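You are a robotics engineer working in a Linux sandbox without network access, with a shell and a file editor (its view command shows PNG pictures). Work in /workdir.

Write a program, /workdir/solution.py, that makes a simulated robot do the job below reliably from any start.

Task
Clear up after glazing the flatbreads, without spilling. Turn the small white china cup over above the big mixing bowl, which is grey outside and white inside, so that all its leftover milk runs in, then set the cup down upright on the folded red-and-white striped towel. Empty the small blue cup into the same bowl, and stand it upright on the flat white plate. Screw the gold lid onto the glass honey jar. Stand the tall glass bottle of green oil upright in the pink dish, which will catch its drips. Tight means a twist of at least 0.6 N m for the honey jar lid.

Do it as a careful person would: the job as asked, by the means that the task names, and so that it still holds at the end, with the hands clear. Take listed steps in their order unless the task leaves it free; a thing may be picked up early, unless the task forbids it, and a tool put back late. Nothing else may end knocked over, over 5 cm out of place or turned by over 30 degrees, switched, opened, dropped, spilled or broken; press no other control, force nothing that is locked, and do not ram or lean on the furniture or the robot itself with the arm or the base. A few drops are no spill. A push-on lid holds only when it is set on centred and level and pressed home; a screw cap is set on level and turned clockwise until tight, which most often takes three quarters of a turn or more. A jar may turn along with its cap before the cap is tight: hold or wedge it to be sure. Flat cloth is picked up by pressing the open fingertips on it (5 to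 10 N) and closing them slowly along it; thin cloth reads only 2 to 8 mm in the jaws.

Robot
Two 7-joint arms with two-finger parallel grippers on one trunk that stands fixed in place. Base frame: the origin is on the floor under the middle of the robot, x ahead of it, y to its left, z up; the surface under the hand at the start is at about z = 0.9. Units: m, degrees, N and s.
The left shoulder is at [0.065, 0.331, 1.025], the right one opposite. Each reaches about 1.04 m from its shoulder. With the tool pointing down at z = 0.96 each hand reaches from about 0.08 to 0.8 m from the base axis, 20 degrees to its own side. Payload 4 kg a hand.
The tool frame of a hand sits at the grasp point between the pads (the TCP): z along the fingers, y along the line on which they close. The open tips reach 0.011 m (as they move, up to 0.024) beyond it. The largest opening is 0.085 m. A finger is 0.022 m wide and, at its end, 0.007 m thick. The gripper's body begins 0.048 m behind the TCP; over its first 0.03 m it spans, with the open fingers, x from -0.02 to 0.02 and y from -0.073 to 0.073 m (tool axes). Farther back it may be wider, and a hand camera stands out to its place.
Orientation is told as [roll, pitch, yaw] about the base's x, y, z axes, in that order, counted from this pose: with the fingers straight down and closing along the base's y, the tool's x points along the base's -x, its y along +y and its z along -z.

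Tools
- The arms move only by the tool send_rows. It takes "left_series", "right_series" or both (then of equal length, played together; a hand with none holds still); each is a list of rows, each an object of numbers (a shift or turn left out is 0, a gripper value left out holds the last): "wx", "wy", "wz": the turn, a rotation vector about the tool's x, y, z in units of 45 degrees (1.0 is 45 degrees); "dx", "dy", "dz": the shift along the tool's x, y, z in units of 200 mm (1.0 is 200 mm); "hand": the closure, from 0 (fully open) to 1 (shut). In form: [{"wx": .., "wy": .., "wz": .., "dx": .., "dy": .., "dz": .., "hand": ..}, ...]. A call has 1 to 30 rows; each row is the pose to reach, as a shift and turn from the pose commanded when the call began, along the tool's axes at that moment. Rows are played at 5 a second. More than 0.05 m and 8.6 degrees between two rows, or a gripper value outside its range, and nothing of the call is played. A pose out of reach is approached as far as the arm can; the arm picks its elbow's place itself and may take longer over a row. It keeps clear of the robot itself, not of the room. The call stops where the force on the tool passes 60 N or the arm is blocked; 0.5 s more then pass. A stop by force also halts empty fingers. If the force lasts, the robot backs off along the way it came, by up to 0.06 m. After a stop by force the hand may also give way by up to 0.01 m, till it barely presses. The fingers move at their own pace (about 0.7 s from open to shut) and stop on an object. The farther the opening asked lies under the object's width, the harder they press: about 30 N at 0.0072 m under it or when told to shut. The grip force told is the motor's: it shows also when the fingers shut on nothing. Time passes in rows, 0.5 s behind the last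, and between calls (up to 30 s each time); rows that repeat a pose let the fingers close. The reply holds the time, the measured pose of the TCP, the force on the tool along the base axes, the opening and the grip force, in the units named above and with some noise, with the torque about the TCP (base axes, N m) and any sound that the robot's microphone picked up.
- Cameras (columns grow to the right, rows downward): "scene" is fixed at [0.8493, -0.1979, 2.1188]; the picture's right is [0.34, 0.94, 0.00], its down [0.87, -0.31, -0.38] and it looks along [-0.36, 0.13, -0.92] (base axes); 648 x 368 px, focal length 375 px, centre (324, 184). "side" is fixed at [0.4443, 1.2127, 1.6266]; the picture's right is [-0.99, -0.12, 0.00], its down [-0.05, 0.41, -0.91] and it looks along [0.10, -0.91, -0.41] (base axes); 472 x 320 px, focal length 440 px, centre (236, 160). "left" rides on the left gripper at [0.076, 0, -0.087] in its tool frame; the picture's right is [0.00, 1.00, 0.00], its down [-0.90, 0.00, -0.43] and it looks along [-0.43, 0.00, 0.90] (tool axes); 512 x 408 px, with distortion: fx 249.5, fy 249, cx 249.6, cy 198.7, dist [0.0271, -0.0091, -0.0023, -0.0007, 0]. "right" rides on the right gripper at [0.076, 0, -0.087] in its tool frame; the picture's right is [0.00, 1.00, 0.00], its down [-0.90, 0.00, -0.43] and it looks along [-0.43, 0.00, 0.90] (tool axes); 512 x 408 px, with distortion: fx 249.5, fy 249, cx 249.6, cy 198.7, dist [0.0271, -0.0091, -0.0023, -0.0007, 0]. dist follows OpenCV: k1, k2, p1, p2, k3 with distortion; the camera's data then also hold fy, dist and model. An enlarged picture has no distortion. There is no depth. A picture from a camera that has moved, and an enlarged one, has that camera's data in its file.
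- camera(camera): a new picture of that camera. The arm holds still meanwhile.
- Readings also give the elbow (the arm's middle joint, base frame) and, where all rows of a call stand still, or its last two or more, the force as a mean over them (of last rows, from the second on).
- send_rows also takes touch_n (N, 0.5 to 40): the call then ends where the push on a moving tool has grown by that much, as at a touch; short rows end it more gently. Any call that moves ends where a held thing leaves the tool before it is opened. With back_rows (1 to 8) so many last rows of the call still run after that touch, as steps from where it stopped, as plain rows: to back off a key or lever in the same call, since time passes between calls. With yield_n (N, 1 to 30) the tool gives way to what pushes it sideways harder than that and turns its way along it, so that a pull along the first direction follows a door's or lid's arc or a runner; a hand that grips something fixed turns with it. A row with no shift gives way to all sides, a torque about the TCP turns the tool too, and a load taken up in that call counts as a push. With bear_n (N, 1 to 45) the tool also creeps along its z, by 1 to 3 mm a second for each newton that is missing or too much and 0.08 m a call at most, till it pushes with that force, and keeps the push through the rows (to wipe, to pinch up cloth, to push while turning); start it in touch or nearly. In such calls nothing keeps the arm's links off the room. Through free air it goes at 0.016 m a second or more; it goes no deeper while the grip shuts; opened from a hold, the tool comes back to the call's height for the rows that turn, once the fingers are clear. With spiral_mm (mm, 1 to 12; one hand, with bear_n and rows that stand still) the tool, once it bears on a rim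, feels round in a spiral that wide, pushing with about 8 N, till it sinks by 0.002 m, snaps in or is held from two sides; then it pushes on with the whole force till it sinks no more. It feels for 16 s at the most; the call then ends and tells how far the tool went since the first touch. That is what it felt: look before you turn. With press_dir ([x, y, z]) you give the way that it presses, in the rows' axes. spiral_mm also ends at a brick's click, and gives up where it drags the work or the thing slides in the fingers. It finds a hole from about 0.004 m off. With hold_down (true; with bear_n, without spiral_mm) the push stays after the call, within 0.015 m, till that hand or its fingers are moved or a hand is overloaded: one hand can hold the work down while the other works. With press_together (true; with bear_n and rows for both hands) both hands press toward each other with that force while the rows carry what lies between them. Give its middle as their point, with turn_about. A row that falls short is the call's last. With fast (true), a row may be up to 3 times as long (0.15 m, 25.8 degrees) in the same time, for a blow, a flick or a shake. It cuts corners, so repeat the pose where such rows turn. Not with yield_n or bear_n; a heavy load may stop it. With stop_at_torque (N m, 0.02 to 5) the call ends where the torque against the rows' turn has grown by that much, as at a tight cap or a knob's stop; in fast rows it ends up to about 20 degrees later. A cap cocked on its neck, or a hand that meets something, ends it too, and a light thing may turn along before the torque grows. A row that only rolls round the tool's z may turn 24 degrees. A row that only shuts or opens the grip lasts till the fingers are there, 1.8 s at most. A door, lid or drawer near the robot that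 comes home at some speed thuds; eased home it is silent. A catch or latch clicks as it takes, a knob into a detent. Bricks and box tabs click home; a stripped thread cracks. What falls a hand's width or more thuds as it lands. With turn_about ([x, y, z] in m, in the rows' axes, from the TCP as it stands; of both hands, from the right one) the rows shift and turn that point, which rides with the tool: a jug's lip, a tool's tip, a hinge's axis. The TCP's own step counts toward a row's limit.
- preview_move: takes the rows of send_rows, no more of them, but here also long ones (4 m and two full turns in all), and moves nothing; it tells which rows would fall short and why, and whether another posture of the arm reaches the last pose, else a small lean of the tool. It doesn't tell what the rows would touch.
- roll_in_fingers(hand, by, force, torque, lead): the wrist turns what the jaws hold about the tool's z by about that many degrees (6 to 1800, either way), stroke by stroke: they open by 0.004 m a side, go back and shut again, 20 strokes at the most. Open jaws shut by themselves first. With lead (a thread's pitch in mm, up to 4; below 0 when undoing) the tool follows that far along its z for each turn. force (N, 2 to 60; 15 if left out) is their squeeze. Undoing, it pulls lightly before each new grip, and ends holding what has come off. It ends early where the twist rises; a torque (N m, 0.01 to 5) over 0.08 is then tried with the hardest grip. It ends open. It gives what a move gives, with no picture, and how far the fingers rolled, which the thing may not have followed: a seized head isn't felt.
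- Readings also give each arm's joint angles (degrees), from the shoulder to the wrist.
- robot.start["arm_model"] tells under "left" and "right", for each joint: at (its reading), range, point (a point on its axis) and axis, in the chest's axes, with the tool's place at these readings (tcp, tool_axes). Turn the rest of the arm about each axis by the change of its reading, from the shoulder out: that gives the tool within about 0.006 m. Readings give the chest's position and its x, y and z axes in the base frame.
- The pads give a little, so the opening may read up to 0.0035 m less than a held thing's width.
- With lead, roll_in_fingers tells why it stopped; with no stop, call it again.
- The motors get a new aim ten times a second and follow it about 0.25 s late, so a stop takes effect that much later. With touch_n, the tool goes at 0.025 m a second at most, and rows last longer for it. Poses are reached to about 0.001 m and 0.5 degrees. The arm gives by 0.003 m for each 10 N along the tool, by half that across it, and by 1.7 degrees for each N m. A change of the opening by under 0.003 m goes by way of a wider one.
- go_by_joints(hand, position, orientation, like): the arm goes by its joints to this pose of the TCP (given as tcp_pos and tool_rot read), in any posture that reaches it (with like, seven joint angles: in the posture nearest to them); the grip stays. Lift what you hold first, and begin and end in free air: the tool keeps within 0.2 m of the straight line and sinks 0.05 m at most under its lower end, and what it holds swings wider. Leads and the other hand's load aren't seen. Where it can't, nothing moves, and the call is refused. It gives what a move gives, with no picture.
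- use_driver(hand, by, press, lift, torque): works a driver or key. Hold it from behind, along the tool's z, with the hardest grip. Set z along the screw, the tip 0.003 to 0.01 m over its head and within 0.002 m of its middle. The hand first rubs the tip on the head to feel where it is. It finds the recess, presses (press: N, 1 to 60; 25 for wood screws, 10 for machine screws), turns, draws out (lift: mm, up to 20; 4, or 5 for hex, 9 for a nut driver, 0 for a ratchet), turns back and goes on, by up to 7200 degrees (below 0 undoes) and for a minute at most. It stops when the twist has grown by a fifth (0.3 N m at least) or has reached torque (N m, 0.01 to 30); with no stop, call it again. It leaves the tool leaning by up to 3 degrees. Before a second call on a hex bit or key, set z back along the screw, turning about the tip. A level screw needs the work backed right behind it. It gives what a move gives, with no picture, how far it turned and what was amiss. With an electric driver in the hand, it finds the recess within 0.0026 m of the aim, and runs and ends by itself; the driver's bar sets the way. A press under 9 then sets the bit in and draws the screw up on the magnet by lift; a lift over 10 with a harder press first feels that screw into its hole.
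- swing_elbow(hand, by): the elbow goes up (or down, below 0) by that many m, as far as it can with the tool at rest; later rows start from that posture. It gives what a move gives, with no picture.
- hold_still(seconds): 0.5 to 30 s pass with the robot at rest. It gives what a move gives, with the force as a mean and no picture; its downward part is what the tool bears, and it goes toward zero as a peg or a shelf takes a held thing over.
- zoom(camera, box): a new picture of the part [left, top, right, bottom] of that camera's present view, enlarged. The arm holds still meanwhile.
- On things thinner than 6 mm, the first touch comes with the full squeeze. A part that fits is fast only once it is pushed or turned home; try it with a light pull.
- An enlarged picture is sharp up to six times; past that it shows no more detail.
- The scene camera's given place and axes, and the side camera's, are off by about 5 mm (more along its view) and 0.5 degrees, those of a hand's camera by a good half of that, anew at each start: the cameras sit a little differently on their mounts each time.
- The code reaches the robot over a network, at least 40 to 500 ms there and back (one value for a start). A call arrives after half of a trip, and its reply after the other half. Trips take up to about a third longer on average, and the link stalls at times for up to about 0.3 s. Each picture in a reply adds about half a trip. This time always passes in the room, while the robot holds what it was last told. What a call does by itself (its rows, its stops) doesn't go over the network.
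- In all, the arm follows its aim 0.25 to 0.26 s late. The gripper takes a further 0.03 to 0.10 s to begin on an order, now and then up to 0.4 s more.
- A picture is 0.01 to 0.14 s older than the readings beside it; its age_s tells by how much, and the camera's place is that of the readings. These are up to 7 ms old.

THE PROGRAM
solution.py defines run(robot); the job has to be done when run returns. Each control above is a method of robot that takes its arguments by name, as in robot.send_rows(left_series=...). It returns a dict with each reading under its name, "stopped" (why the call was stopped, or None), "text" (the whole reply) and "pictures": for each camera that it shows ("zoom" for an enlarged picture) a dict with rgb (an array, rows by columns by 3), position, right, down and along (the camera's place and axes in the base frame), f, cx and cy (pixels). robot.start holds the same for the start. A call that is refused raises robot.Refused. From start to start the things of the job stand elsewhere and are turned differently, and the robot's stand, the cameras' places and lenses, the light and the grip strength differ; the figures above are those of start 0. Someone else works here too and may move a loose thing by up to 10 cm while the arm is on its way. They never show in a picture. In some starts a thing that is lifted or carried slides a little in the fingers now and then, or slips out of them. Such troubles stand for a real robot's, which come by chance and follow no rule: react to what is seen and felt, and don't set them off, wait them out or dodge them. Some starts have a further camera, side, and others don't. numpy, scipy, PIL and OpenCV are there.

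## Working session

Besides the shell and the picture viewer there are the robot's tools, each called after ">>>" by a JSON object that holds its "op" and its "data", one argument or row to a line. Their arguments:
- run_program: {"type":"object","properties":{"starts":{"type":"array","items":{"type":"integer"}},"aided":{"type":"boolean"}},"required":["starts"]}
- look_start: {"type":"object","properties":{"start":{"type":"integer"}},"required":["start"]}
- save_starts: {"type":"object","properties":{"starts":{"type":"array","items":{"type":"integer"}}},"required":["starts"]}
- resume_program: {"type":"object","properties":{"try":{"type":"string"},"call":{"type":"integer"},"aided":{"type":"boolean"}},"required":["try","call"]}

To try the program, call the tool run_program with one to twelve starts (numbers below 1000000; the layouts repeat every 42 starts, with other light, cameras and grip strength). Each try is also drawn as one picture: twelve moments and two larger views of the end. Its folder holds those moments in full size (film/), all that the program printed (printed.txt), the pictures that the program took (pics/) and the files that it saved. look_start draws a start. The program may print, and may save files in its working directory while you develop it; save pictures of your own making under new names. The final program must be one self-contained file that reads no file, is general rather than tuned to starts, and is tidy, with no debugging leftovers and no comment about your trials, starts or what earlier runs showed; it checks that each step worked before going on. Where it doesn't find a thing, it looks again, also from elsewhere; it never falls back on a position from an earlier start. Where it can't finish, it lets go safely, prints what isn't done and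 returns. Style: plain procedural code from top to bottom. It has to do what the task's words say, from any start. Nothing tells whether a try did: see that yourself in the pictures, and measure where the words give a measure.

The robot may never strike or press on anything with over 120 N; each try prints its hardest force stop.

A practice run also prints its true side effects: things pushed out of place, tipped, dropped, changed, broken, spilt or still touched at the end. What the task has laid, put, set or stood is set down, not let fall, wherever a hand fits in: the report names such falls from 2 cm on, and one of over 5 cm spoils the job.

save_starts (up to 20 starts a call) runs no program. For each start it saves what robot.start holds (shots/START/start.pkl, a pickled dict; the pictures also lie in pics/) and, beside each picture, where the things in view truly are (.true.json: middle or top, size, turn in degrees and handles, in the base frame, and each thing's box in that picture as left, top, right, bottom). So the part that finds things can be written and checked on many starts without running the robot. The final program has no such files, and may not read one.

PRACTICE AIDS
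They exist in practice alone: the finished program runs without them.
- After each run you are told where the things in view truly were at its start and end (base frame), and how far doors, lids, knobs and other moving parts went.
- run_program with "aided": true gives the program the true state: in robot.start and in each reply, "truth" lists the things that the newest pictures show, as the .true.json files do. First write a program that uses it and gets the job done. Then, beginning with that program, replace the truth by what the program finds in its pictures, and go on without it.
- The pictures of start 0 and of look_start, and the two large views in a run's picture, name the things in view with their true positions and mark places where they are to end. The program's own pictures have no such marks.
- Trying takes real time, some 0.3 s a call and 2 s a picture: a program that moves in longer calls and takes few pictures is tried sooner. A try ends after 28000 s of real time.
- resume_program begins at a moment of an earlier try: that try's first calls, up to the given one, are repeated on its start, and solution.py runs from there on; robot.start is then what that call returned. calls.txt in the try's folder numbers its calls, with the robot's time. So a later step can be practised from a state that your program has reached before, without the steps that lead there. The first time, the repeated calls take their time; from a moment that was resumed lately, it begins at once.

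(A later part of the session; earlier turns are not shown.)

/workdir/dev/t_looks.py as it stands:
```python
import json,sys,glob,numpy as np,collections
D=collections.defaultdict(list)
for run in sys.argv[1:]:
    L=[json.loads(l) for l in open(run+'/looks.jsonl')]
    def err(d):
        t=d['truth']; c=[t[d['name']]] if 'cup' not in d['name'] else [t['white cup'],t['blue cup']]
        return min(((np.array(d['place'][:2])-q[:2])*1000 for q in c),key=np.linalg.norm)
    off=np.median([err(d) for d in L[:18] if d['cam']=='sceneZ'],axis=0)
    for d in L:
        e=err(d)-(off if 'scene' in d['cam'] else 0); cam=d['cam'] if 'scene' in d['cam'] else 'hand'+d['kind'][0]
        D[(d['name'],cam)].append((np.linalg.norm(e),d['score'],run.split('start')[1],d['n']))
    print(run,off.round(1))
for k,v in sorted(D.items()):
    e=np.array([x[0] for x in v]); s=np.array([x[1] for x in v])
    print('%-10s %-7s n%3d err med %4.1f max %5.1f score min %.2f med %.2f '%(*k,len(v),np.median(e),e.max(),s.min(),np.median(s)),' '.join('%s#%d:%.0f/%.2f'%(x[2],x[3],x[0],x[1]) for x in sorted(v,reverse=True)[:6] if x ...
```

>>> {"op": "run_program", "data": {
  "starts": [84,87,89,92,94,96,101,106,111,114,117,124],
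  "aided": true
}}

```text
start 84: the program ran to its end; ended at 395 s after 184 calls; force stops 0; side effects: none; picture: runs/014_start84/film.png
truly, at the start (base frame, m): ramekin middle [0.29, 0.182, 0.923], turned 41.0 degrees; stoneware mixing bowl middle [0.689, -0.322, 0.962], turned -94.0 degrees; folded tea towel middle [0.423, -0.208, 0.908], turned -131.0 degrees; ramekin middle [0.488, 0.114, 0.923], turned 132.0 degrees; side plate middle [0.827, 0.042, 0.91], turned -161.0 degrees; honey jar middle [0.42, -0.545, 0.948], turned -129.0 degrees; olive oil bottle middle [0.48, 0.353, 1.096], turned 34.0 degrees; deep dish middle [0.747, 0.284, 0.92], turned -88.0 degrees; red dough scraper middle [0.308, 0.316, 0.903], turned -177.0 degrees; honey jar lid middle [0.241, -0.25, 0.907], turned 180.0 degrees
truly, at the end (base frame, m): ramekin middle [0.416, -0.215, 0.94], turned 51.0 degrees; stoneware mixing bowl middle [0.778, -0.367, 0.962], turned -95.0 degrees; folded tea towel middle [0.423, -0.208, 0.908], turned -131.0 degrees; ramekin middle [0.826, 0.038, 0.929], turned 110.0 degrees; side plate middle [0.827, 0.042, 0.91], turned -161.0 degrees; honey jar middle [0.42, -0.547, 0.948], turned -171.0 degrees; olive oil bottle middle [0.735, 0.276, 1.101], turned 0.0 degrees; deep dish middle [0.747, 0.284, 0.92], turned -88.0 degrees; honey jar lid middle [0.42, -0.547, 0.992], turned -153.0 degrees
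truly, parts that move: fifth steel cupboard door turns from 0 (shut) to 100 (open) degrees: 0 at the start, 0 to 0 on the way, 0 at the end
All done.
blueness {'bottle': np.float32(0.036), 'dish': np.float32(0.035), 'bowl': np.float32(0.02), 'towel': np.float32(0.013), 'plate': np.float32(0.461), 'jar': np.float32(0.042), 'lid': np.float32(0.101), 'blue cup': np.float32(0.478), 'white cup': np.float32(0.007)} cpu 23

start 87: the program ran to its end; ended at 388 s after 181 calls; force stops 0; side effects: none; picture: runs/014_start87/film.png
truly, at the start (base frame, m): ramekin middle [0.261, 0.217, 0.923], turned -129.0 degrees; stoneware mixing bowl middle [0.55, -0.258, 0.962], turned -18.0 degrees; folded tea towel middle [0.314, 0.035, 0.908], turned -177.0 degrees; ramekin middle [0.496, 0.149, 0.923], turned 118.0 degrees; side plate middle [0.858, 0.063, 0.91], turned -88.0 degrees; honey jar middle [0.283, -0.356, 0.948], turned -166.0 degrees; olive oil bottle middle [0.457, 0.276, 1.096], turned -177.0 degrees; deep dish middle [0.804, 0.32, 0.92], turned 79.0 degrees; honey jar lid middle [0.235, -0.2, 0.907], turned 180.0 degrees; red dough scraper middle [0.302, 0.366, 0.903], turned -177.0 degrees
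truly, at the end (base frame, m): ramekin middle [0.297, 0.053, 0.94], turned -108.0 degrees; stoneware mixing bowl middle [0.55, -0.258, 0.962], turned -18.0 degrees; folded tea towel middle [0.314, 0.035, 0.908], turned -177.0 degrees; ramekin middle [0.856, 0.06, 0.929], turned 112.0 degrees; side plate middle [0.858, 0.063, 0.91], turned -88.0 degrees; honey jar middle [0.281, -0.356, 0.948], turned 162.0 degrees; olive oil bottle middle [0.804, 0.314, 1.101], turned -128.0 degrees; deep dish middle [0.804, 0.32, 0.92], turned 79.0 degrees; honey jar lid middle [0.281, -0.356, 0.993], turned -149.0 degrees
Trying to empty the white cup into the bowl and stand it on the towel: the white cup is not well on the towel.
All done.
blueness {'bottle': np.float32(0.05), 'dish': np.float32(0.048), 'bowl': np.float32(0.083), 'towel': np.float32(0.032), 'plate': np.float32(0.226), 'jar': np.float32(0.093), 'lid': np.float32(0.102), 'white cup': np.float32(0.035), 'blue cup': np.float32(0.327)} cpu 26

start 89: the program ran to its end; ended at 353 s after 198 calls; force stops 0; side effects: none; picture: runs/014_start89/film.png
truly, at the start (base frame, m): ramekin middle [0.276, 0.221, 0.923], turned -116.0 degrees; stoneware mixing bowl middle [0.696, -0.121, 0.962], turned 177.0 degrees; folded tea towel middle [0.336, 0.024, 0.908], turned 177.0 degrees; ramekin middle [0.528, 0.216, 0.923], turned -146.0 degrees; side plate middle [0.82, 0.167, 0.91], turned -180.0 degrees; honey jar middle [0.446, -0.375, 0.948], turned -6.0 degrees; olive oil bottle middle [0.536, 0.384, 1.096], turned 135.0 degrees; deep dish middle [0.747, 0.382, 0.92], turned 97.0 degrees; honey jar lid middle [0.28, -0.143, 0.907], turned -180.0 degrees; red dough scraper middle [0.347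, 0.423, 0.903], turned -177.0 degrees
truly, at the end (base frame, m): ramekin middle [0.344, 0.0, 0.94], turned -116.0 degrees; stoneware mixing bowl middle [0.696, -0.121, 0.962], turned 178.0 degrees; folded tea towel middle [0.336, 0.024, 0.908], turned 178.0 degrees; ramekin middle [0.82, 0.169, 0.929], turned -110.0 degrees; side plate middle [0.82, 0.167, 0.91], turned 180.0 degrees; honey jar middle [0.45, -0.377, 0.948], turned -60.0 degrees; olive oil bottle middle [0.754, 0.385, 1.101], turned 121.0 degrees; deep dish middle [0.747, 0.382, 0.92], turned 97.0 degrees
Trying to empty the blue cup into the bowl and stand it on the plate: the left hand has no clear way with the blue cup (pinch).
All done.
blueness {'bottle': np.float32(0.058), 'dish': np.float32(0.062), 'bowl': np.float32(0.065), 'towel': np.float32(0.042), 'plate': np.float32(0.499), 'jar': np.float32(0.035), 'lid': np.float32(0.005), 'blue cup': np.float32(0.507), 'white cup': np.float32(0.052)} cpu 31

start 92: the program ran to its end; ended at 424 s after 222 calls; force stops 0; side effects: none; picture: runs/014_start92/film.png
truly, at the start (base frame, m): ramekin middle [0.263, 0.135, 0.923], turned 45.0 degrees; stoneware mixing bowl middle [0.73, -0.395, 0.962], turned -175.0 degrees; folded tea towel middle [0.498, -0.077, 0.908], turned 80.0 degrees; ramekin middle [0.498, 0.127, 0.923], turned -177.0 degrees; side plate middle [0.884, 0.01, 0.91], turned 180.0 degrees; honey jar middle [0.452, -0.47, 0.948], turned -170.0 degrees; olive oil bottle middle [0.771, 0.252, 1.096], turned 146.0 degrees; deep dish middle [0.982, 0.204, 0.92], turned -6.0 degrees; red dough scraper middle [0.411, 0.266, 0.903], turned -177.0 degrees; honey jar lid middle [0.344, -0.3, 0.907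], turned 180.0 degrees
truly, at the end (base frame, m): ramekin middle [0.505, -0.08, 0.94], turned 52.0 degrees; stoneware mixing bowl middle [0.73, -0.395, 0.962], turned -175.0 degrees; folded tea towel middle [0.498, -0.077, 0.908], turned 80.0 degrees; ramekin middle [0.887, 0.006, 0.929], turned 148.0 degrees; side plate middle [0.884, 0.01, 0.91], turned 180.0 degrees; honey jar middle [0.454, -0.473, 0.948], turned 147.0 degrees; olive oil bottle middle [0.987, 0.209, 1.101], turned -172.0 degrees; deep dish middle [0.984, 0.206, 0.92], turned -2.0 degrees; honey jar lid middle [0.454, -0.473, 0.992], turned 137.0 degrees
All done.
blueness {'bottle': np.float32(0.042), 'dish': np.float32(0.037), 'bowl': np.float32(0.55), 'towel': np.float32(0.032), 'plate': np.float32(0.402), 'jar': np.float32(0.102), 'lid': np.float32(0.015), 'blue cup': np.float32(0.44), 'white cup': np.float32(0.031)} cpu 27

start 94: the program ran to its end; ended at 354 s after 190 calls; force stops 0; side effects: none; picture: runs/014_start94/film.png
truly, at the start (base frame, m): ramekin middle [0.351, 0.24, 0.923], turned 61.0 degrees; stoneware mixing bowl middle [0.769, -0.188, 0.962], turned 8.0 degrees; folded tea towel middle [0.426, 0.027, 0.908], turned -5.0 degrees; ramekin middle [0.649, 0.229, 0.923], turned -87.0 degrees; side plate middle [0.87, 0.13, 0.91], turned -180.0 degrees; honey jar middle [0.55, -0.328, 0.948], turned -163.0 degrees; olive oil bottle middle [0.589, 0.5, 1.096], turned -19.0 degrees; deep dish middle [0.911, 0.347, 0.92], turned 13.0 degrees; honey jar lid middle [0.33, -0.18, 0.907], turned -180.0 degrees; red dough scraper middle [0.397, 0.386, 0.903], turned -177.0 degrees
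truly, at the end (base frame, m): ramekin middle [0.419, 0.023, 0.94], turned 114.0 degrees; stoneware mixing bowl middle [0.819, -0.212, 0.962], turned 7.0 degrees; folded tea towel middle [0.426, 0.027, 0.908], turned -5.0 degrees; ramekin middle [0.866, 0.121, 0.929], turned -96.0 degrees; side plate middle [0.87, 0.13, 0.91], turned 180.0 degrees; honey jar middle [0.552, -0.328, 0.948], turned 167.0 degrees; olive oil bottle middle [0.908, 0.341, 1.101], turned -95.0 degrees; deep dish middle [0.911, 0.347, 0.92], turned 13.0 degrees
Trying to empty the white cup into the bowl and stand it on the towel: the right hand fell short (stopped in row 9 (right hand): the held thing left the tool; the commanded pose is now the measured one).
All done.
blueness {'bottle': np.float32(0.051), 'dish': np.float32(0.044), 'bowl': np.float32(0.112), 'towel': np.float32(0.045), 'plate': np.float32(0.339), 'jar': np.float32(0.024), 'lid': np.float32(0.078), 'white cup': np.float32(0.047), 'blue cup': np.float32(0.362)} cpu 29

start 96: the program ran to its end; ended at 686 s after 289 calls; force stops 0; side effects: dish was pushed out of place; picture: runs/014_start96/film.png
truly, at the start (base frame, m): ramekin middle [0.323, 0.292, 0.923], turned -72.0 degrees; stoneware mixing bowl middle [0.586, -0.175, 0.962], turned 93.0 degrees; folded tea towel middle [0.277, 0.059, 0.908], turned 175.0 degrees; ramekin middle [0.515, 0.206, 0.923], turned -141.0 degrees; side plate middle [0.872, 0.057, 0.91], turned -104.0 degrees; honey jar middle [0.391, -0.127, 0.948], turned 169.0 degrees; olive oil bottle middle [0.471, 0.388, 1.096], turned -5.0 degrees; deep dish middle [0.9, 0.311, 0.92], turned 180.0 degrees; honey jar lid middle [0.258, -0.15, 0.907], turned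 -180.0 degrees
truly, at the end (base frame, m): ramekin middle [0.266, 0.052, 0.94], turned -87.0 degrees; stoneware mixing bowl middle [0.586, -0.175, 0.962], turned 93.0 degrees; folded tea towel middle [0.277, 0.059, 0.908], turned 175.0 degrees; ramekin middle [0.875, 0.068, 0.929], turned -159.0 degrees; side plate middle [0.872, 0.057, 0.91], turned -104.0 degrees; honey jar middle [0.383, -0.102, 0.948], turned 115.0 degrees; olive oil bottle middle [1.0, 0.302, 1.101], turned 57.0 degrees; deep dish middle [0.996, 0.306, 0.92], turned -159.0 degrees
Trying to stand the oil bottle in the dish: the left hand has no clear way with the bottle (take).
Trying to stand the oil bottle in the dish: the left hand has no clear way with the bottle (take).
Trying to stand the oil bottle in the dish: the left hand has no clear way with the bottle (take).
Trying to stand the oil bottle in the dish: the left hand has no clear way with the bottle (carry).
All done.
blueness {'bottle': np.float32(0.048), 'dish': np.float32(0.041), 'bowl': np.float32(0.089), 'towel': np.float32(0.055), 'plate': np.float32(0.18), 'jar': np.float32(0.255), 'lid': np.float32(0.076), 'white cup': np.float32(0.063), 'blue cup': np.float32(0.33)} cpu 41

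start 101: the program ran to its end; ended at 403 s after 230 calls; force stops 0; side effects: none; picture: runs/014_start101/film.png
truly, at the start (base frame, m): ramekin middle [0.268, 0.003, 0.923], turned -36.0 degrees; stoneware mixing bowl middle [0.678, -0.49, 0.962], turned -96.0 degrees; folded tea towel middle [0.357, -0.276, 0.908], turned 96.0 degrees; ramekin middle [0.551, -0.134, 0.923], turned 5.0 degrees; side plate middle [0.76, -0.192, 0.91], turned 4.0 degrees; honey jar middle [0.422, -0.675, 0.948], turned -129.0 degrees; olive oil bottle middle [0.603, 0.138, 1.096], turned -34.0 degrees; deep dish middle [1.007, 0.082, 0.92], turned -18.0 degrees; red dough scraper middle [0.347, 0.134, 0.903], turned -177.0 degrees; honey jar lid middle [0.28, -0.432, 0.907], turned 180.0 degrees
truly, at the end (base frame, m): ramekin middle [0.35, -0.294, 0.94], turned -32.0 degrees; stoneware mixing bowl middle [0.678, -0.49, 0.962], turned -96.0 degrees; folded tea towel middle [0.357, -0.276, 0.908], turned 96.0 degrees; ramekin middle [0.758, -0.206, 0.929], turned 30.0 degrees; side plate middle [0.76, -0.192, 0.91], turned 4.0 degrees; honey jar middle [0.423, -0.676, 0.948], turned 179.0 degrees; olive oil bottle middle [0.996, 0.069, 1.101], turned -4.0 degrees; deep dish middle [1.005, 0.08, 0.92], turned -14.0 degrees; honey jar lid middle [0.423, -0.676, 0.993], turned 155.0 degrees
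truly, parts that move: fifth steel cupboard door turns from 0 (shut) to 100 (open) degrees: 0 at the start, 0 to 0 on the way, 0 at the end
All done.
blueness {'bottle': np.float32(0.039), 'dish': np.float32(0.035), 'bowl': np.float32(0.089), 'towel': np.float32(0.045), 'plate': np.float32(0.191), 'jar': np.float32(0.203), 'lid': np.float32(0.014), 'white cup': np.float32(0.034), 'blue cup': np.float32(0.257)} cpu 33

start 106: the program ran to its end; ended at 371 s after 186 calls; force stops 0; side effects: none; picture: runs/014_start106/film.png
truly, at the start (base frame, m): ramekin middle [0.281, 0.192, 0.923], turned -72.0 degrees; stoneware mixing bowl middle [0.706, -0.187, 0.962], turned 43.0 degrees; folded tea towel middle [0.376, 0.019, 0.908], turned 104.0 degrees; ramekin middle [0.647, 0.209, 0.923], turned 74.0 degrees; side plate middle [0.862, 0.11, 0.91], turned 180.0 degrees; honey jar middle [0.492, -0.485, 0.948], turned -74.0 degrees; olive oil bottle middle [0.556, 0.448, 1.096], turned -167.0 degrees; deep dish middle [0.891, 0.314, 0.92], turned 78.0 degrees; honey jar lid middle [0.322, -0.2, 0.907], turned 180.0 degrees; red dough scraper middle [0.389, 0.366, 0.903], turned -177.0 degrees
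truly, at the end (base frame, m): ramekin middle [0.363, 0.016, 0.94], turned -21.0 degrees; stoneware mixing bowl middle [0.706, -0.187, 0.962], turned 43.0 degrees; folded tea towel middle [0.376, 0.019, 0.908], turned 105.0 degrees; ramekin middle [0.861, 0.105, 0.929], turned 121.0 degrees; side plate middle [0.862, 0.11, 0.91], turned 180.0 degrees; honey jar middle [0.492, -0.482, 0.948], turned -133.0 degrees; olive oil bottle middle [0.892, 0.311, 1.101], turned 118.0 degrees; deep dish middle [0.891, 0.314, 0.92], turned 78.0 degrees
truly, parts that move: fifth steel cupboard door turns from 0 (shut) to 100 (open) degrees: 0 at the start, 0 to 0 on the way, 0 at the end
Trying to empty the white cup into the bowl and stand it on the towel: the white cup is not well on the towel.
All done.
blueness {'bottle': np.float32(0.068), 'dish': np.float32(0.067), 'bowl': np.float32(0.068), 'towel': np.float32(0.038), 'plate': np.float32(0.339), 'jar': np.float32(0.077), 'lid': np.float32(0.01), 'blue cup': np.float32(0.367), 'white cup': np.float32(0.042)} cpu 25

start 111: the program ran to its end; ended at 420 s after 210 calls; force stops 0; side effects: none; picture: runs/014_start111/film.png
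truly, at the start (base frame, m): ramekin middle [0.567, -0.261, 0.923], turned -166.0 degrees; stoneware mixing bowl middle [0.727, -0.543, 0.962], turned 136.0 degrees; folded tea towel middle [0.391, -0.337, 0.908], turned 84.0 degrees; ramekin middle [0.413, -0.152, 0.923], turned -119.0 degrees; side plate middle [0.745, -0.203, 0.91], turned -90.0 degrees; honey jar middle [0.409, -0.783, 0.948], turned -37.0 degrees; olive oil bottle middle [0.536, 0.03, 1.096], turned 147.0 degrees; deep dish middle [1.009, -0.035, 0.92], turned 79.0 degrees; red dough scraper middle [0.347, 0.011, 0.903], turned -177.0 degrees; honey jar lid middle [0.28, -0.555, 0.907], turned -180.0 degrees
truly, at the end (base frame, m): ramekin middle [0.394, -0.335, 0.94], turned -64.0 degrees; stoneware mixing bowl middle [0.727, -0.543, 0.962], turned 136.0 degrees; folded tea towel middle [0.391, -0.337, 0.908], turned 84.0 degrees; ramekin middle [0.74, -0.202, 0.929], turned -148.0 degrees; side plate middle [0.745, -0.203, 0.91], turned -90.0 degrees; honey jar middle [0.409, -0.782, 0.948], turned -83.0 degrees; olive oil bottle middle [1.01, -0.024, 1.101], turned 88.0 degrees; deep dish middle [1.014, -0.03, 0.92], turned 86.0 degrees
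All done.
blueness {'bottle': np.float32(0.061), 'dish': np.float32(0.027), 'bowl': np.float32(0.337), 'towel': np.float32(0.043), 'plate': np.float32(0.204), 'jar': np.float32(0.291), 'lid': np.float32(0.012), 'blue cup': np.float32(0.301), 'white cup': np.float32(0.03)} cpu 34

start 114: the program ran to its end; ended at 544 s after 375 calls; force stops 0; side effects: none; picture: runs/014_start114/film.png
truly, at the start (base frame, m): ramekin middle [0.406, 0.237, 0.923], turned -95.0 degrees; stoneware mixing bowl middle [0.785, -0.193, 0.962], turned 36.0 degrees; folded tea towel middle [0.308, 0.014, 0.908], turned 153.0 degrees; ramekin middle [0.534, 0.409, 0.923], turned -86.0 degrees; side plate middle [0.861, 0.11, 0.91], turned -180.0 degrees; honey jar middle [0.568, -0.435, 0.948], turned 125.0 degrees; olive oil bottle middle [0.69, 0.225, 1.096], turned 72.0 degrees; deep dish middle [0.945, 0.315, 0.92], turned -71.0 degrees; honey jar lid middle [0.321, -0.2, 0.907], turned -180.0 degrees; red dough scraper middle [0.388, 0.366, 0.903], turned -177.0 degrees
truly, at the end (base frame, m): ramekin middle [0.307, 0.007, 0.94], turned -31.0 degrees; stoneware mixing bowl middle [0.785, -0.193, 0.962], turned 36.0 degrees; folded tea towel middle [0.308, 0.014, 0.908], turned 153.0 degrees; ramekin middle [0.87, 0.112, 0.929], turned -104.0 degrees; side plate middle [0.861, 0.11, 0.91], turned 180.0 degrees; honey jar middle [0.596, -0.424, 0.948], turned 85.0 degrees; olive oil bottle middle [0.942, 0.309, 1.101], turned 116.0 degrees; deep dish middle [0.944, 0.314, 0.92], turned -67.0 degrees
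Trying to screw the lid onto the honey jar: the right hand has no clear way with the lid (second sight).
Trying to screw the lid onto the honey jar: the jar has slipped out.
Trying to screw the lid onto the honey jar: cannot find the jar.
Trying to screw the lid onto the honey jar: cannot find the jar.
Trying to screw the lid onto the honey jar: cannot find the jar.
Trying to screw the lid onto the honey jar: cannot find the jar.
Not done: screw the lid onto the honey jar.
blueness {'bottle': np.float32(0.055), 'dish': np.float32(0.05), 'bowl': np.float32(0.142), 'towel': np.float32(0.042), 'plate': np.float32(0.119), 'jar': np.float32(0.091), 'lid': np.float32(0.013), 'white cup': np.float32(0.027), 'blue cup': np.float32(0.209)} cpu 47

start 117: the program ran to its end; ended at 489 s after 247 calls; force stops 0; side effects: none; picture: runs/014_start117/film.png
truly, at the start (base frame, m): ramekin middle [0.317, 0.217, 0.923], turned -83.0 degrees; stoneware mixing bowl middle [0.626, -0.307, 0.962], turned 45.0 degrees; folded tea towel middle [0.303, -0.006, 0.908], turned 3.0 degrees; ramekin middle [0.511, 0.232, 0.923], turned -55.0 degrees; side plate middle [0.882, 0.09, 0.91], turned 84.0 degrees; honey jar middle [0.357, -0.495, 0.948], turned 165.0 degrees; olive oil bottle middle [0.632, 0.432, 1.096], turned 83.0 degrees; deep dish middle [0.945, 0.314, 0.92], turned -76.0 degrees; red dough scraper middle [0.305, 0.366, 0.903], turned -177.0 degrees; honey jar lid middle [0.238, -0.2, 0.907], turned 180.0 degrees
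truly, at the end (base frame, m): ramekin middle [0.292, -0.019, 0.94], turned -42.0 degrees; stoneware mixing bowl middle [0.626, -0.307, 0.962], turned 45.0 degrees; folded tea towel middle [0.303, -0.006, 0.908], turned 3.0 degrees; ramekin middle [0.876, 0.096, 0.929], turned 11.0 degrees; side plate middle [0.882, 0.09, 0.91], turned 84.0 degrees; honey jar middle [0.357, -0.493, 0.948], turned 118.0 degrees; olive oil bottle middle [0.941, 0.309, 1.101], turned 21.0 degrees; deep dish middle [0.945, 0.313, 0.92], turned -73.0 degrees; honey jar lid middle [0.357, -0.493, 0.992], turned 159.0 degrees
Trying to stand the oil bottle in the dish: the left hand has no clear way with the bottle (take).
All done.
blueness {'bottle': np.float32(0.042), 'dish': np.float32(0.04), 'bowl': np.float32(0.031), 'towel': np.float32(0.026), 'plate': np.float32(0.348), 'jar': np.float32(0.07), 'lid': np.float32(0.093), 'white cup': np.float32(0.037), 'blue cup': np.float32(0.395)} cpu 41

start 124: the program ran to its end; ended at 415 s after 225 calls; force stops 0; side effects: none; picture: runs/014_start124/film.png
truly, at the start (base frame, m): ramekin middle [0.376, 0.114, 0.923], turned -82.0 degrees; stoneware mixing bowl middle [0.686, -0.306, 0.962], turned 11.0 degrees; folded tea towel middle [0.371, -0.09, 0.908], turned 83.0 degrees; ramekin middle [0.7, 0.041, 0.923], turned 6.0 degrees; side plate middle [0.881, 0.01, 0.91], turned 180.0 degrees; honey jar middle [0.427, -0.55, 0.948], turned -47.0 degrees; olive oil bottle middle [0.755, 0.218, 1.096], turned 88.0 degrees; deep dish middle [0.989, 0.228, 0.92], turned -157.0 degrees; red dough scraper middle [0.407, 0.266, 0.903], turned -177.0 degrees; honey jar lid middle [0.341, -0.3, 0.907], turned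 180.0 degrees
truly, at the end (base frame, m): ramekin middle [0.372, -0.089, 0.94], turned -32.0 degrees; stoneware mixing bowl middle [0.686, -0.306, 0.962], turned 11.0 degrees; folded tea towel middle [0.371, -0.09, 0.908], turned 83.0 degrees; ramekin middle [0.887, 0.007, 0.929], turned 31.0 degrees; side plate middle [0.881, 0.01, 0.91], turned 180.0 degrees; honey jar middle [0.429, -0.553, 0.948], turned -83.0 degrees; olive oil bottle middle [1.002, 0.226, 1.101], turned 86.0 degrees; deep dish middle [0.988, 0.227, 0.92], turned -162.0 degrees; honey jar lid middle [0.429, -0.553, 0.992], turned 174.0 degrees
All done.
blueness {'bottle': np.float32(0.071), 'dish': np.float32(0.083), 'bowl': np.float32(0.414), 'towel': np.float32(0.032), 'plate': np.float32(0.425), 'jar': np.float32(0.181), 'lid': np.float32(0.013), 'blue cup': np.float32(0.463), 'white cup': np.float32(0.043)} cpu 29
```

```bash
cd /workdir; python3 dev/t_looks.py runs/014_*; grep -h -n "MOVED\|REFUSED\|!!!!" runs/014_start*/log.txt | head -5; for r in runs/014_*; do echo $r; grep "MOVED\|REFUSED\|!!!!" $r/log.txt | cut -c1-170; done
```

```text
runs/014_start101 [-2.7  5.8]
runs/014_start106 [-4.2 -6.2]
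runs/014_start111 [21.8 -4.3]
runs/014_start114 [-5.5 16.1]
runs/014_start117 [-12.8 -13. ]
runs/014_start124 [-0.8 -2.2]
runs/014_start84 [-11.2  16.3]
runs/014_start87 [-9.8  2.2]
runs/014_start89 [ 4.3 -0.4]
runs/014_start92 [10.4 -7.8]
runs/014_start94 [ -9.2 -13.6]
runs/014_start96 [-10.5  -1.6]
blue cup   hands   n 26 err med  5.9 max   8.4 score min 0.77 med 0.86  94#77:8/0.83 124#60:8/0.91
blue cup   scene   n 12 err med 15.2 max  25.0 score min 0.55 med 0.69  111#21:25/0.65 94#22:24/0.70 101#44:24/0.75 96#22:22/0.78 114#21:22/0.71 92#21:17/0.55
blue cup   sceneZ  n 37 err med  3.6 max   7.6 score min 0.77 med 0.85  
bottle     hands   n 21 err med  5.4 max  11.5 score min 0.57 med 0.78  106#158:11/0.59 101#188:11/0.82 92#183:9/0.85 111#167:8/0.74 114#221:8/0.78
bottle     scene   n 12 err med  3.9 max  10.9 score min 0.74 med 0.87  111#5:11/0.84
bottle     sceneZ  n146 err med  3.7 max  12.3 score min 0.60 med 0.89  111#87:12/0.91 111#148:12/0.92 111#6:12/0.91 111#58:11/0.92 111#23:11/0.92 111#162:11/0.92
bowl       scene   n 12 err med  2.8 max   7.9 score min 0.69 med 0.74  
bowl       sceneZ  n 88 err med  3.4 max   7.7 score min 0.47 med 0.78  124#68:8/0.47
dish       hands   n 15 err med  3.1 max  26.7 score min 0.00 med 0.85  84#164:27/0.00
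dish       scene   n 12 err med  4.4 max  11.7 score min 0.85 med 0.93  101#7:12/0.95 117#7:10/0.93 94#7:8/0.93
dish       sceneZ  n111 err med  5.3 max  14.9 score min 0.02 med 0.93  101#195:15/0.87 101#193:15/0.92 101#184:14/0.92 87#161:11/0.87 117#191:11/0.94 117#211:11/0.94
jar        handf   n 12 err med  2.9 max   6.8 score min 0.80 med 0.98  
jar        hands   n 39 err med  6.8 max 1189.9 score min -0.00 med 0.46  114#323:1190/-0.00 114#361:1190/0.00 114#190:1190/0.00 114#285:1190/-0.00 114#283:781/0.47 114#188:779/0.34
jar        scene   n 24 err med  7.7 max 304.5 score min -0.00 med 0.49  114#165:304/0.00 114#336:304/-0.00 114#260:304/-0.00 114#298:304/-0.00 114#165:59/0.03 114#336:59/0.03
jar        sceneZ  n 98 err med 284.2 max 896.7 score min -0.00 med 0.00  114#182:897/0.00 114#277:876/0.00 114#353:876/0.00 114#315:876/0.00 114#267:870/0.00 114#305:868/0.00
lid        handf   n 25 err med  2.6 max   7.5 score min 0.79 med 0.97  
lid        hands   n 15 err med  3.0 max  13.6 score min 0.80 med 0.90  101#38:14/0.90
lid        scene   n 18 err med  5.9 max 846.5 score min -0.00 med 0.51  101#17:847/0.05 96#17:795/0.15 96#86:795/0.13 101#17:779/0.08 94#17:763/0.28 101#17:476/-0.00
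lid        sceneZ  n 46 err med  5.1 max 1071.9 score min 0.00 med 0.63  101#34:1072/0.01 101#29:905/0.00 101#20:849/0.23 101#32:848/0.13 101#27:848/0.13 101#24:846/0.00
plate      hands   n 12 err med  3.2 max  14.0 score min 0.63 med 0.77  89#94:14/0.63 92#79:8/0.69
plate      scene   n 12 err med  3.6 max   5.6 score min 0.55 med 0.75  
plate      sceneZ  n 49 err med  2.7 max   6.8 score min 0.63 med 0.87  
towel      hands   n 12 err med 10.5 max  22.0 score min 0.45 med 0.47  106#48:22/0.48 84#55:16/0.47 87#49:15/0.53 89#51:14/0.47 94#67:13/0.47 96#49:11/0.46
towel      scene   n 12 err med  4.5 max   6.4 score min 0.71 med 0.78  
towel      sceneZ  n 56 err med  3.2 max  24.2 score min 0.55 med 0.93  114#47:24/0.96 89#45:20/1.02 106#42:19/1.04 89#43:14/1.01 101#69:12/0.94
white cup  hands   n 30 err med  4.9 max  13.2 score min 0.71 med 0.79  96#29:13/0.83 96#50:12/0.80 94#30:9/0.79
white cup  scene   n 12 err med  3.4 max  23.1 score min 0.66 med 0.78  124#19:23/0.79 111#19:22/0.75 117#19:21/0.66 84#19:17/0.75
white cup  sceneZ  n 39 err med  2.8 max   6.0 score min 0.74 med 0.81  
80:   MOVED white cup [0.364, -0.423, 1.086] -> [0.35, -0.294, 0.94] tilt 0
111:   MOVED blue cup [0.673, -0.303, 1.085] -> [0.758, -0.206, 0.929] tilt 0
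149:REFUSED go_by_joints {'hand': 'left', 'position': [0.5838191507579236, -0.22872238768424302, 1.4775080293878318], 'orientation': [102.39054787485107, 59.108622324322724, -126.626143805253], 'like': [41.343110623213974, 20.492231317644002, -8.08483839126172, 65.35773938893016, -32.60361428208976, -2.4483038335272136, 5.266952716296916]} go_by_joints was refused: it found no way there; nothing moved
175:   MOVED lid [0.347, -0.7, 1.065] -> [0.423, -0.676, 0.993] tilt 0
191:   MOVED dish [1.007, 0.082, 0.92] -> [0.855, 0.082, 0.92] tilt 0
runs/014_start101
   MOVED white cup [0.364, -0.423, 1.086] -> [0.35, -0.294, 0.94] tilt 0
   MOVED blue cup [0.673, -0.303, 1.085] -> [0.758, -0.206, 0.929] tilt 0
REFUSED go_by_joints {'hand': 'left', 'position': [0.5838191507579236, -0.22872238768424302, 1.4775080293878318], 'orientation': [102.39054787485107, 59.108622324322724, 
   MOVED lid [0.347, -0.7, 1.065] -> [0.423, -0.676, 0.993] tilt 0
   MOVED dish [1.007, 0.082, 0.92] -> [0.855, 0.082, 0.92] tilt 0
   MOVED bottle [0.851, 0.076, 1.153] -> [0.847, 0.071, 1.101] tilt 0
   MOVED bottle [0.847, 0.071, 1.101] -> [0.996, 0.069, 1.101] tilt 0
   MOVED dish [0.855, 0.082, 0.92] -> [1.005, 0.08, 0.92] tilt 0
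!!!! All done.
!!!! blueness {'bottle': np.float32(0.039), 'dish': np.float32(0.035), 'bowl': np.float32(0.089), 'towel': np.float32(0.045), 'plate': np.float32(0.191), 'jar': np.float3
runs/014_start106
   MOVED white cup [0.436, -0.097, 1.083] -> [0.363, 0.016, 0.94] tilt 0
!!!! Trying to empty the white cup into the bowl and stand it on the towel: the white cup is not well on the towel.
   MOVED blue cup [0.747, 0.039, 1.086] -> [0.861, 0.105, 0.929] tilt 0
   MOVED bottle [0.885, 0.31, 1.151] -> [0.892, 0.311, 1.101] tilt 0
!!!! All done.
!!!! blueness {'bottle': np.float32(0.068), 'dish': np.float32(0.067), 'bowl': np.float32(0.068), 'towel': np.float32(0.038), 'plate': np.float32(0.339), 'jar': np.float3
runs/014_start111
   MOVED white cup [0.397, -0.464, 1.085] -> [0.394, -0.335, 0.94] tilt 0
   MOVED blue cup [0.666, -0.311, 1.084] -> [0.74, -0.202, 0.929] tilt 0
REFUSED go_by_joints {'hand': 'left', 'position': [0.6317722964242074, -0.16517646528647578, 1.5152447385145607], 'orientation': [97.98123612504608, 43.95136125655886, -1
REFUSED go_by_joints {'hand': 'left', 'position': [0.5486502029556249, -0.27922571571989296, 1.4345496392120347], 'orientation': [154.83374852513077, 79.03432460017945, -
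   MOVED dish [1.009, -0.035, 0.92] -> [0.823, -0.024, 0.92] tilt 0
   MOVED bottle [0.819, -0.018, 1.101] -> [1.01, -0.024, 1.101] tilt 0
   MOVED dish [0.823, -0.024, 0.92] -> [1.014, -0.03, 0.92] tilt 0
!!!! All done.
!!!! blueness {'bottle': np.float32(0.061), 'dish': np.float32(0.027), 'bowl': np.float32(0.337), 'towel': np.float32(0.043), 'plate': np.float32(0.204), 'jar': np.float3
runs/014_start114
   MOVED white cup [0.415, -0.068, 1.081] -> [0.307, 0.007, 0.94] tilt 0
   MOVED blue cup [0.705, 0.031, 1.084] -> [0.87, 0.112, 0.929] tilt 0
!!!! Trying to screw the lid onto the honey jar: the right hand has no clear way with the lid (second sight).
!!!! Trying to screw the lid onto the honey jar: the jar has slipped out.
   MOVED jar [0.568, -0.435, 0.948] -> [0.596, -0.424, 0.948] tilt 0
!!!! Trying to screw the lid onto the honey jar: cannot find the jar.
   MOVED dish [0.945, 0.315, 0.92] -> [0.895, 0.313, 0.92] tilt 0
   MOVED bottle [0.893, 0.308, 1.101] -> [0.942, 0.309, 1.101] tilt 0
   MOVED dish [0.895, 0.313, 0.92] -> [0.944, 0.314, 0.92] tilt 0
!!!! Trying to screw the lid onto the honey jar: cannot find the jar.
!!!! Trying to screw the lid onto the honey jar: cannot find the jar.
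!!!! Trying to screw the lid onto the honey jar: cannot find the jar.
!!!! Not done: screw the lid onto the honey jar.
!!!! blueness {'bottle': np.float32(0.055), 'dish': np.float32(0.05), 'bowl': np.float32(0.142), 'towel': np.float32(0.042), 'plate': np.float32(0.119), 'jar': np.float32
runs/014_start117
   MOVED white cup [0.271, -0.147, 1.085] -> [0.292, -0.019, 0.94] tilt 0
REFUSED go_by_joints {'hand': 'right', 'position': [0.16698449072684604, -0.5565409270749815, 1.3079864753401214], 'orientation': [0.009211807720903131, 17.99746440168667
   MOVED blue cup [0.701, 0.053, 1.084] -> [0.876, 0.096, 0.929] tilt 0
   MOVED lid [0.289, -0.508, 1.065] -> [0.357, -0.493, 0.992] tilt 0
   MOVED bottle [0.507, 0.488, 1.154] -> [0.5, 0.49, 1.096] tilt 0
   MOVED dish [0.945, 0.314, 0.92] -> [0.858, 0.295, 0.92] tilt 0
!!!! Trying to stand the oil bottle in the dish: the left hand has no clear way with the bottle (take).
   MOVED bottle [0.855, 0.291, 1.101] -> [0.941, 0.309, 1.101] tilt 0
   MOVED dish [0.858, 0.295, 0.92] -> [0.945, 0.313, 0.92] tilt 0
!!!! All done.
!!!! blueness {'bottle': np.float32(0.042), 'dish': np.float32(0.04), 'bowl': np.float32(0.031), 'towel': np.float32(0.026), 'plate': np.float32(0.348), 'jar': np.float32
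runs/014_start124
   MOVED white cup [0.427, -0.208, 1.085] -> [0.372, -0.089, 0.94] tilt 0
   MOVED blue cup [0.711, -0.032, 1.086] -> [0.887, 0.007, 0.929] tilt 0
   MOVED lid [0.39, -0.613, 1.065] -> [0.429, -0.553, 0.992] tilt 0
   MOVED bottle [0.62, 0.203, 1.152] -> [0.613, 0.204, 1.096] tilt 0
   MOVED dish [0.989, 0.228, 0.92] -> [0.881, 0.231, 0.92] tilt 0
   MOVED bottle [0.884, 0.227, 1.149] -> [0.896, 0.229, 1.101] tilt 0
   MOVED bottle [0.896, 0.229, 1.101] -> [1.002, 0.226, 1.101] tilt 0
   MOVED dish [0.881, 0.231, 0.92] -> [0.988, 0.227, 0.92] tilt 0
!!!! All done.
!!!! blueness {'bottle': np.float32(0.071), 'dish': np.float32(0.083), 'bowl': np.float32(0.414), 'towel': np.float32(0.032), 'plate': np.float32(0.425), 'jar': np.float3
runs/014_start84
   MOVED bowl [0.689, -0.322, 0.962] -> [0.778, -0.367, 0.962] tilt 0
   MOVED white cup [0.351, -0.328, 1.084] -> [0.416, -0.215, 0.94] tilt 0
   MOVED blue cup [0.709, -0.019, 1.084] -> [0.826, 0.038, 0.929] tilt 0
   MOVED lid [0.349, -0.573, 1.065] -> [0.42, -0.547, 0.992] tilt 0
   MOVED bottle [0.751, 0.285, 1.153] -> [0.735, 0.276, 1.101] tilt 0
!!!! All done.
!!!! blueness {'bottle': np.float32(0.036), 'dish': np.float32(0.035), 'bowl': np.float32(0.02), 'towel': np.float32(0.013), 'plate': np.float32(0.461), 'jar': np.float32
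runs/014_start87
   MOVED white cup [0.387, -0.11, 1.082] -> [0.297, 0.053, 0.94] tilt 0
!!!! Trying to empty the white cup into the bowl and stand it on the towel: the white cup is not well on the towel.
   MOVED blue cup [0.727, 0.052, 1.084] -> [0.856, 0.06, 0.929] tilt 0
   MOVED lid [0.351, -0.326, 1.066] -> [0.281, -0.356, 0.993] tilt 0
   MOVED bottle [0.806, 0.306, 1.153] -> [0.804, 0.314, 1.101] tilt 0
!!!! All done.
!!!! blueness {'bottle': np.float32(0.05), 'dish': np.float32(0.048), 'bowl': np.float32(0.083), 'towel': np.float32(0.032), 'plate': np.float32(0.226), 'jar': np.float32
runs/014_start89
   MOVED white cup [0.397, -0.118, 1.086] -> [0.344, 0.0, 0.94] tilt 0
!!!! Trying to empty the blue cup into the bowl and stand it on the plate: the left hand has no clear way with the blue cup (pinch).
   MOVED blue cup [0.692, 0.189, 1.085] -> [0.82, 0.169, 0.929] tilt 0
!!!! All done.
!!!! blueness {'bottle': np.float32(0.058), 'dish': np.float32(0.062), 'bowl': np.float32(0.065), 'towel': np.float32(0.042), 'plate': np.float32(0.499), 'jar': np.float3
runs/014_start92
   MOVED white cup [0.487, -0.208, 1.084] -> [0.505, -0.08, 0.94] tilt 0
   MOVED blue cup [0.772, -0.052, 1.084] -> [0.887, 0.006, 0.929] tilt 0
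   MOVED lid [0.436, -0.541, 1.066] -> [0.454, -0.473, 0.992] tilt 0
   MOVED dish [0.982, 0.204, 0.92] -> [0.886, 0.23, 0.92] tilt 0
   MOVED bottle [0.877, 0.236, 1.151] -> [0.889, 0.234, 1.101] tilt 0
   MOVED bottle [0.889, 0.234, 1.101] -> [0.987, 0.209, 1.101] tilt 0
   MOVED dish [0.886, 0.23, 0.92] -> [0.984, 0.206, 0.92] tilt 0
!!!! All done.
!!!! blueness {'bottle': np.float32(0.042), 'dish': np.float32(0.037), 'bowl': np.float32(0.55), 'towel': np.float32(0.032), 'plate': np.float32(0.402), 'jar': np.float32
runs/014_start94
   MOVED bowl [0.769, -0.188, 0.962] -> [0.819, -0.212, 0.962] tilt 0
!!!! Trying to empty the white cup into the bowl and stand it on the towel: the right hand fell short (stopped in row 9 (right hand): the held thing left the tool; the co
   MOVED white cup [0.351, 0.24, 0.923] -> [0.347, 0.233, 0.923] tilt 0
   MOVED white cup [0.506, -0.137, 1.083] -> [0.419, 0.023, 0.94] tilt 0
   MOVED blue cup [0.755, 0.053, 1.083] -> [0.866, 0.121, 0.929] tilt 0
!!!! All done.
!!!! blueness {'bottle': np.float32(0.051), 'dish': np.float32(0.044), 'bowl': np.float32(0.112), 'towel': np.float32(0.045), 'plate': np.float32(0.339), 'jar': np.float3
runs/014_start96
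   MOVED white cup [0.272, 0.181, 1.084] -> [0.266, 0.052, 0.94] tilt 0
   MOVED blue cup [0.707, -0.008, 1.082] -> [0.875, 0.068, 0.929] tilt 0
   MOVED jar [0.391, -0.127, 0.948] -> [0.383, -0.102, 0.948] tilt 0
!!!! Trying to stand the oil bottle in the dish: the left hand has no clear way with the bottle (take).
!!!! Trying to stand the oil bottle in the dish: the left hand has no clear way with the bottle (take).
!!!! Trying to stand the oil bottle in the dish: the left hand has no clear way with the bottle (take).
   MOVED dish [0.9, 0.311, 0.92] -> [0.998, 0.31, 0.92] tilt 0
!!!! Trying to stand the oil bottle in the dish: the left hand has no clear way with the bottle (carry).
   MOVED bottle [0.893, 0.307, 1.132] -> [0.876, 0.311, 1.096] tilt 0
   MOVED bottle [0.742, 0.316, 1.153] -> [0.735, 0.321, 1.096] tilt 0
REFUSED go_by_joints {'hand': 'left', 'position': [0.8934009626077507, 0.23949007225459712, 1.596027321651054], 'orientation': [-146.79329226968719, 57.789744291966066, 4
   MOVED dish [1.0, 0.31, 0.92] -> [0.89, 0.307, 0.92] tilt 0
   MOVED bottle [0.894, 0.302, 1.101] -> [1.0, 0.302, 1.101] tilt 0
   MOVED dish [0.89, 0.307, 0.92] -> [0.996, 0.306, 0.92] tilt 0
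!!!! All done.
!!!! blueness {'bottle': np.float32(0.048), 'dish': np.float32(0.041), 'bowl': np.float32(0.089), 'towel': np.float32(0.055), 'plate': np.float32(0.18), 'jar': np.float32
```

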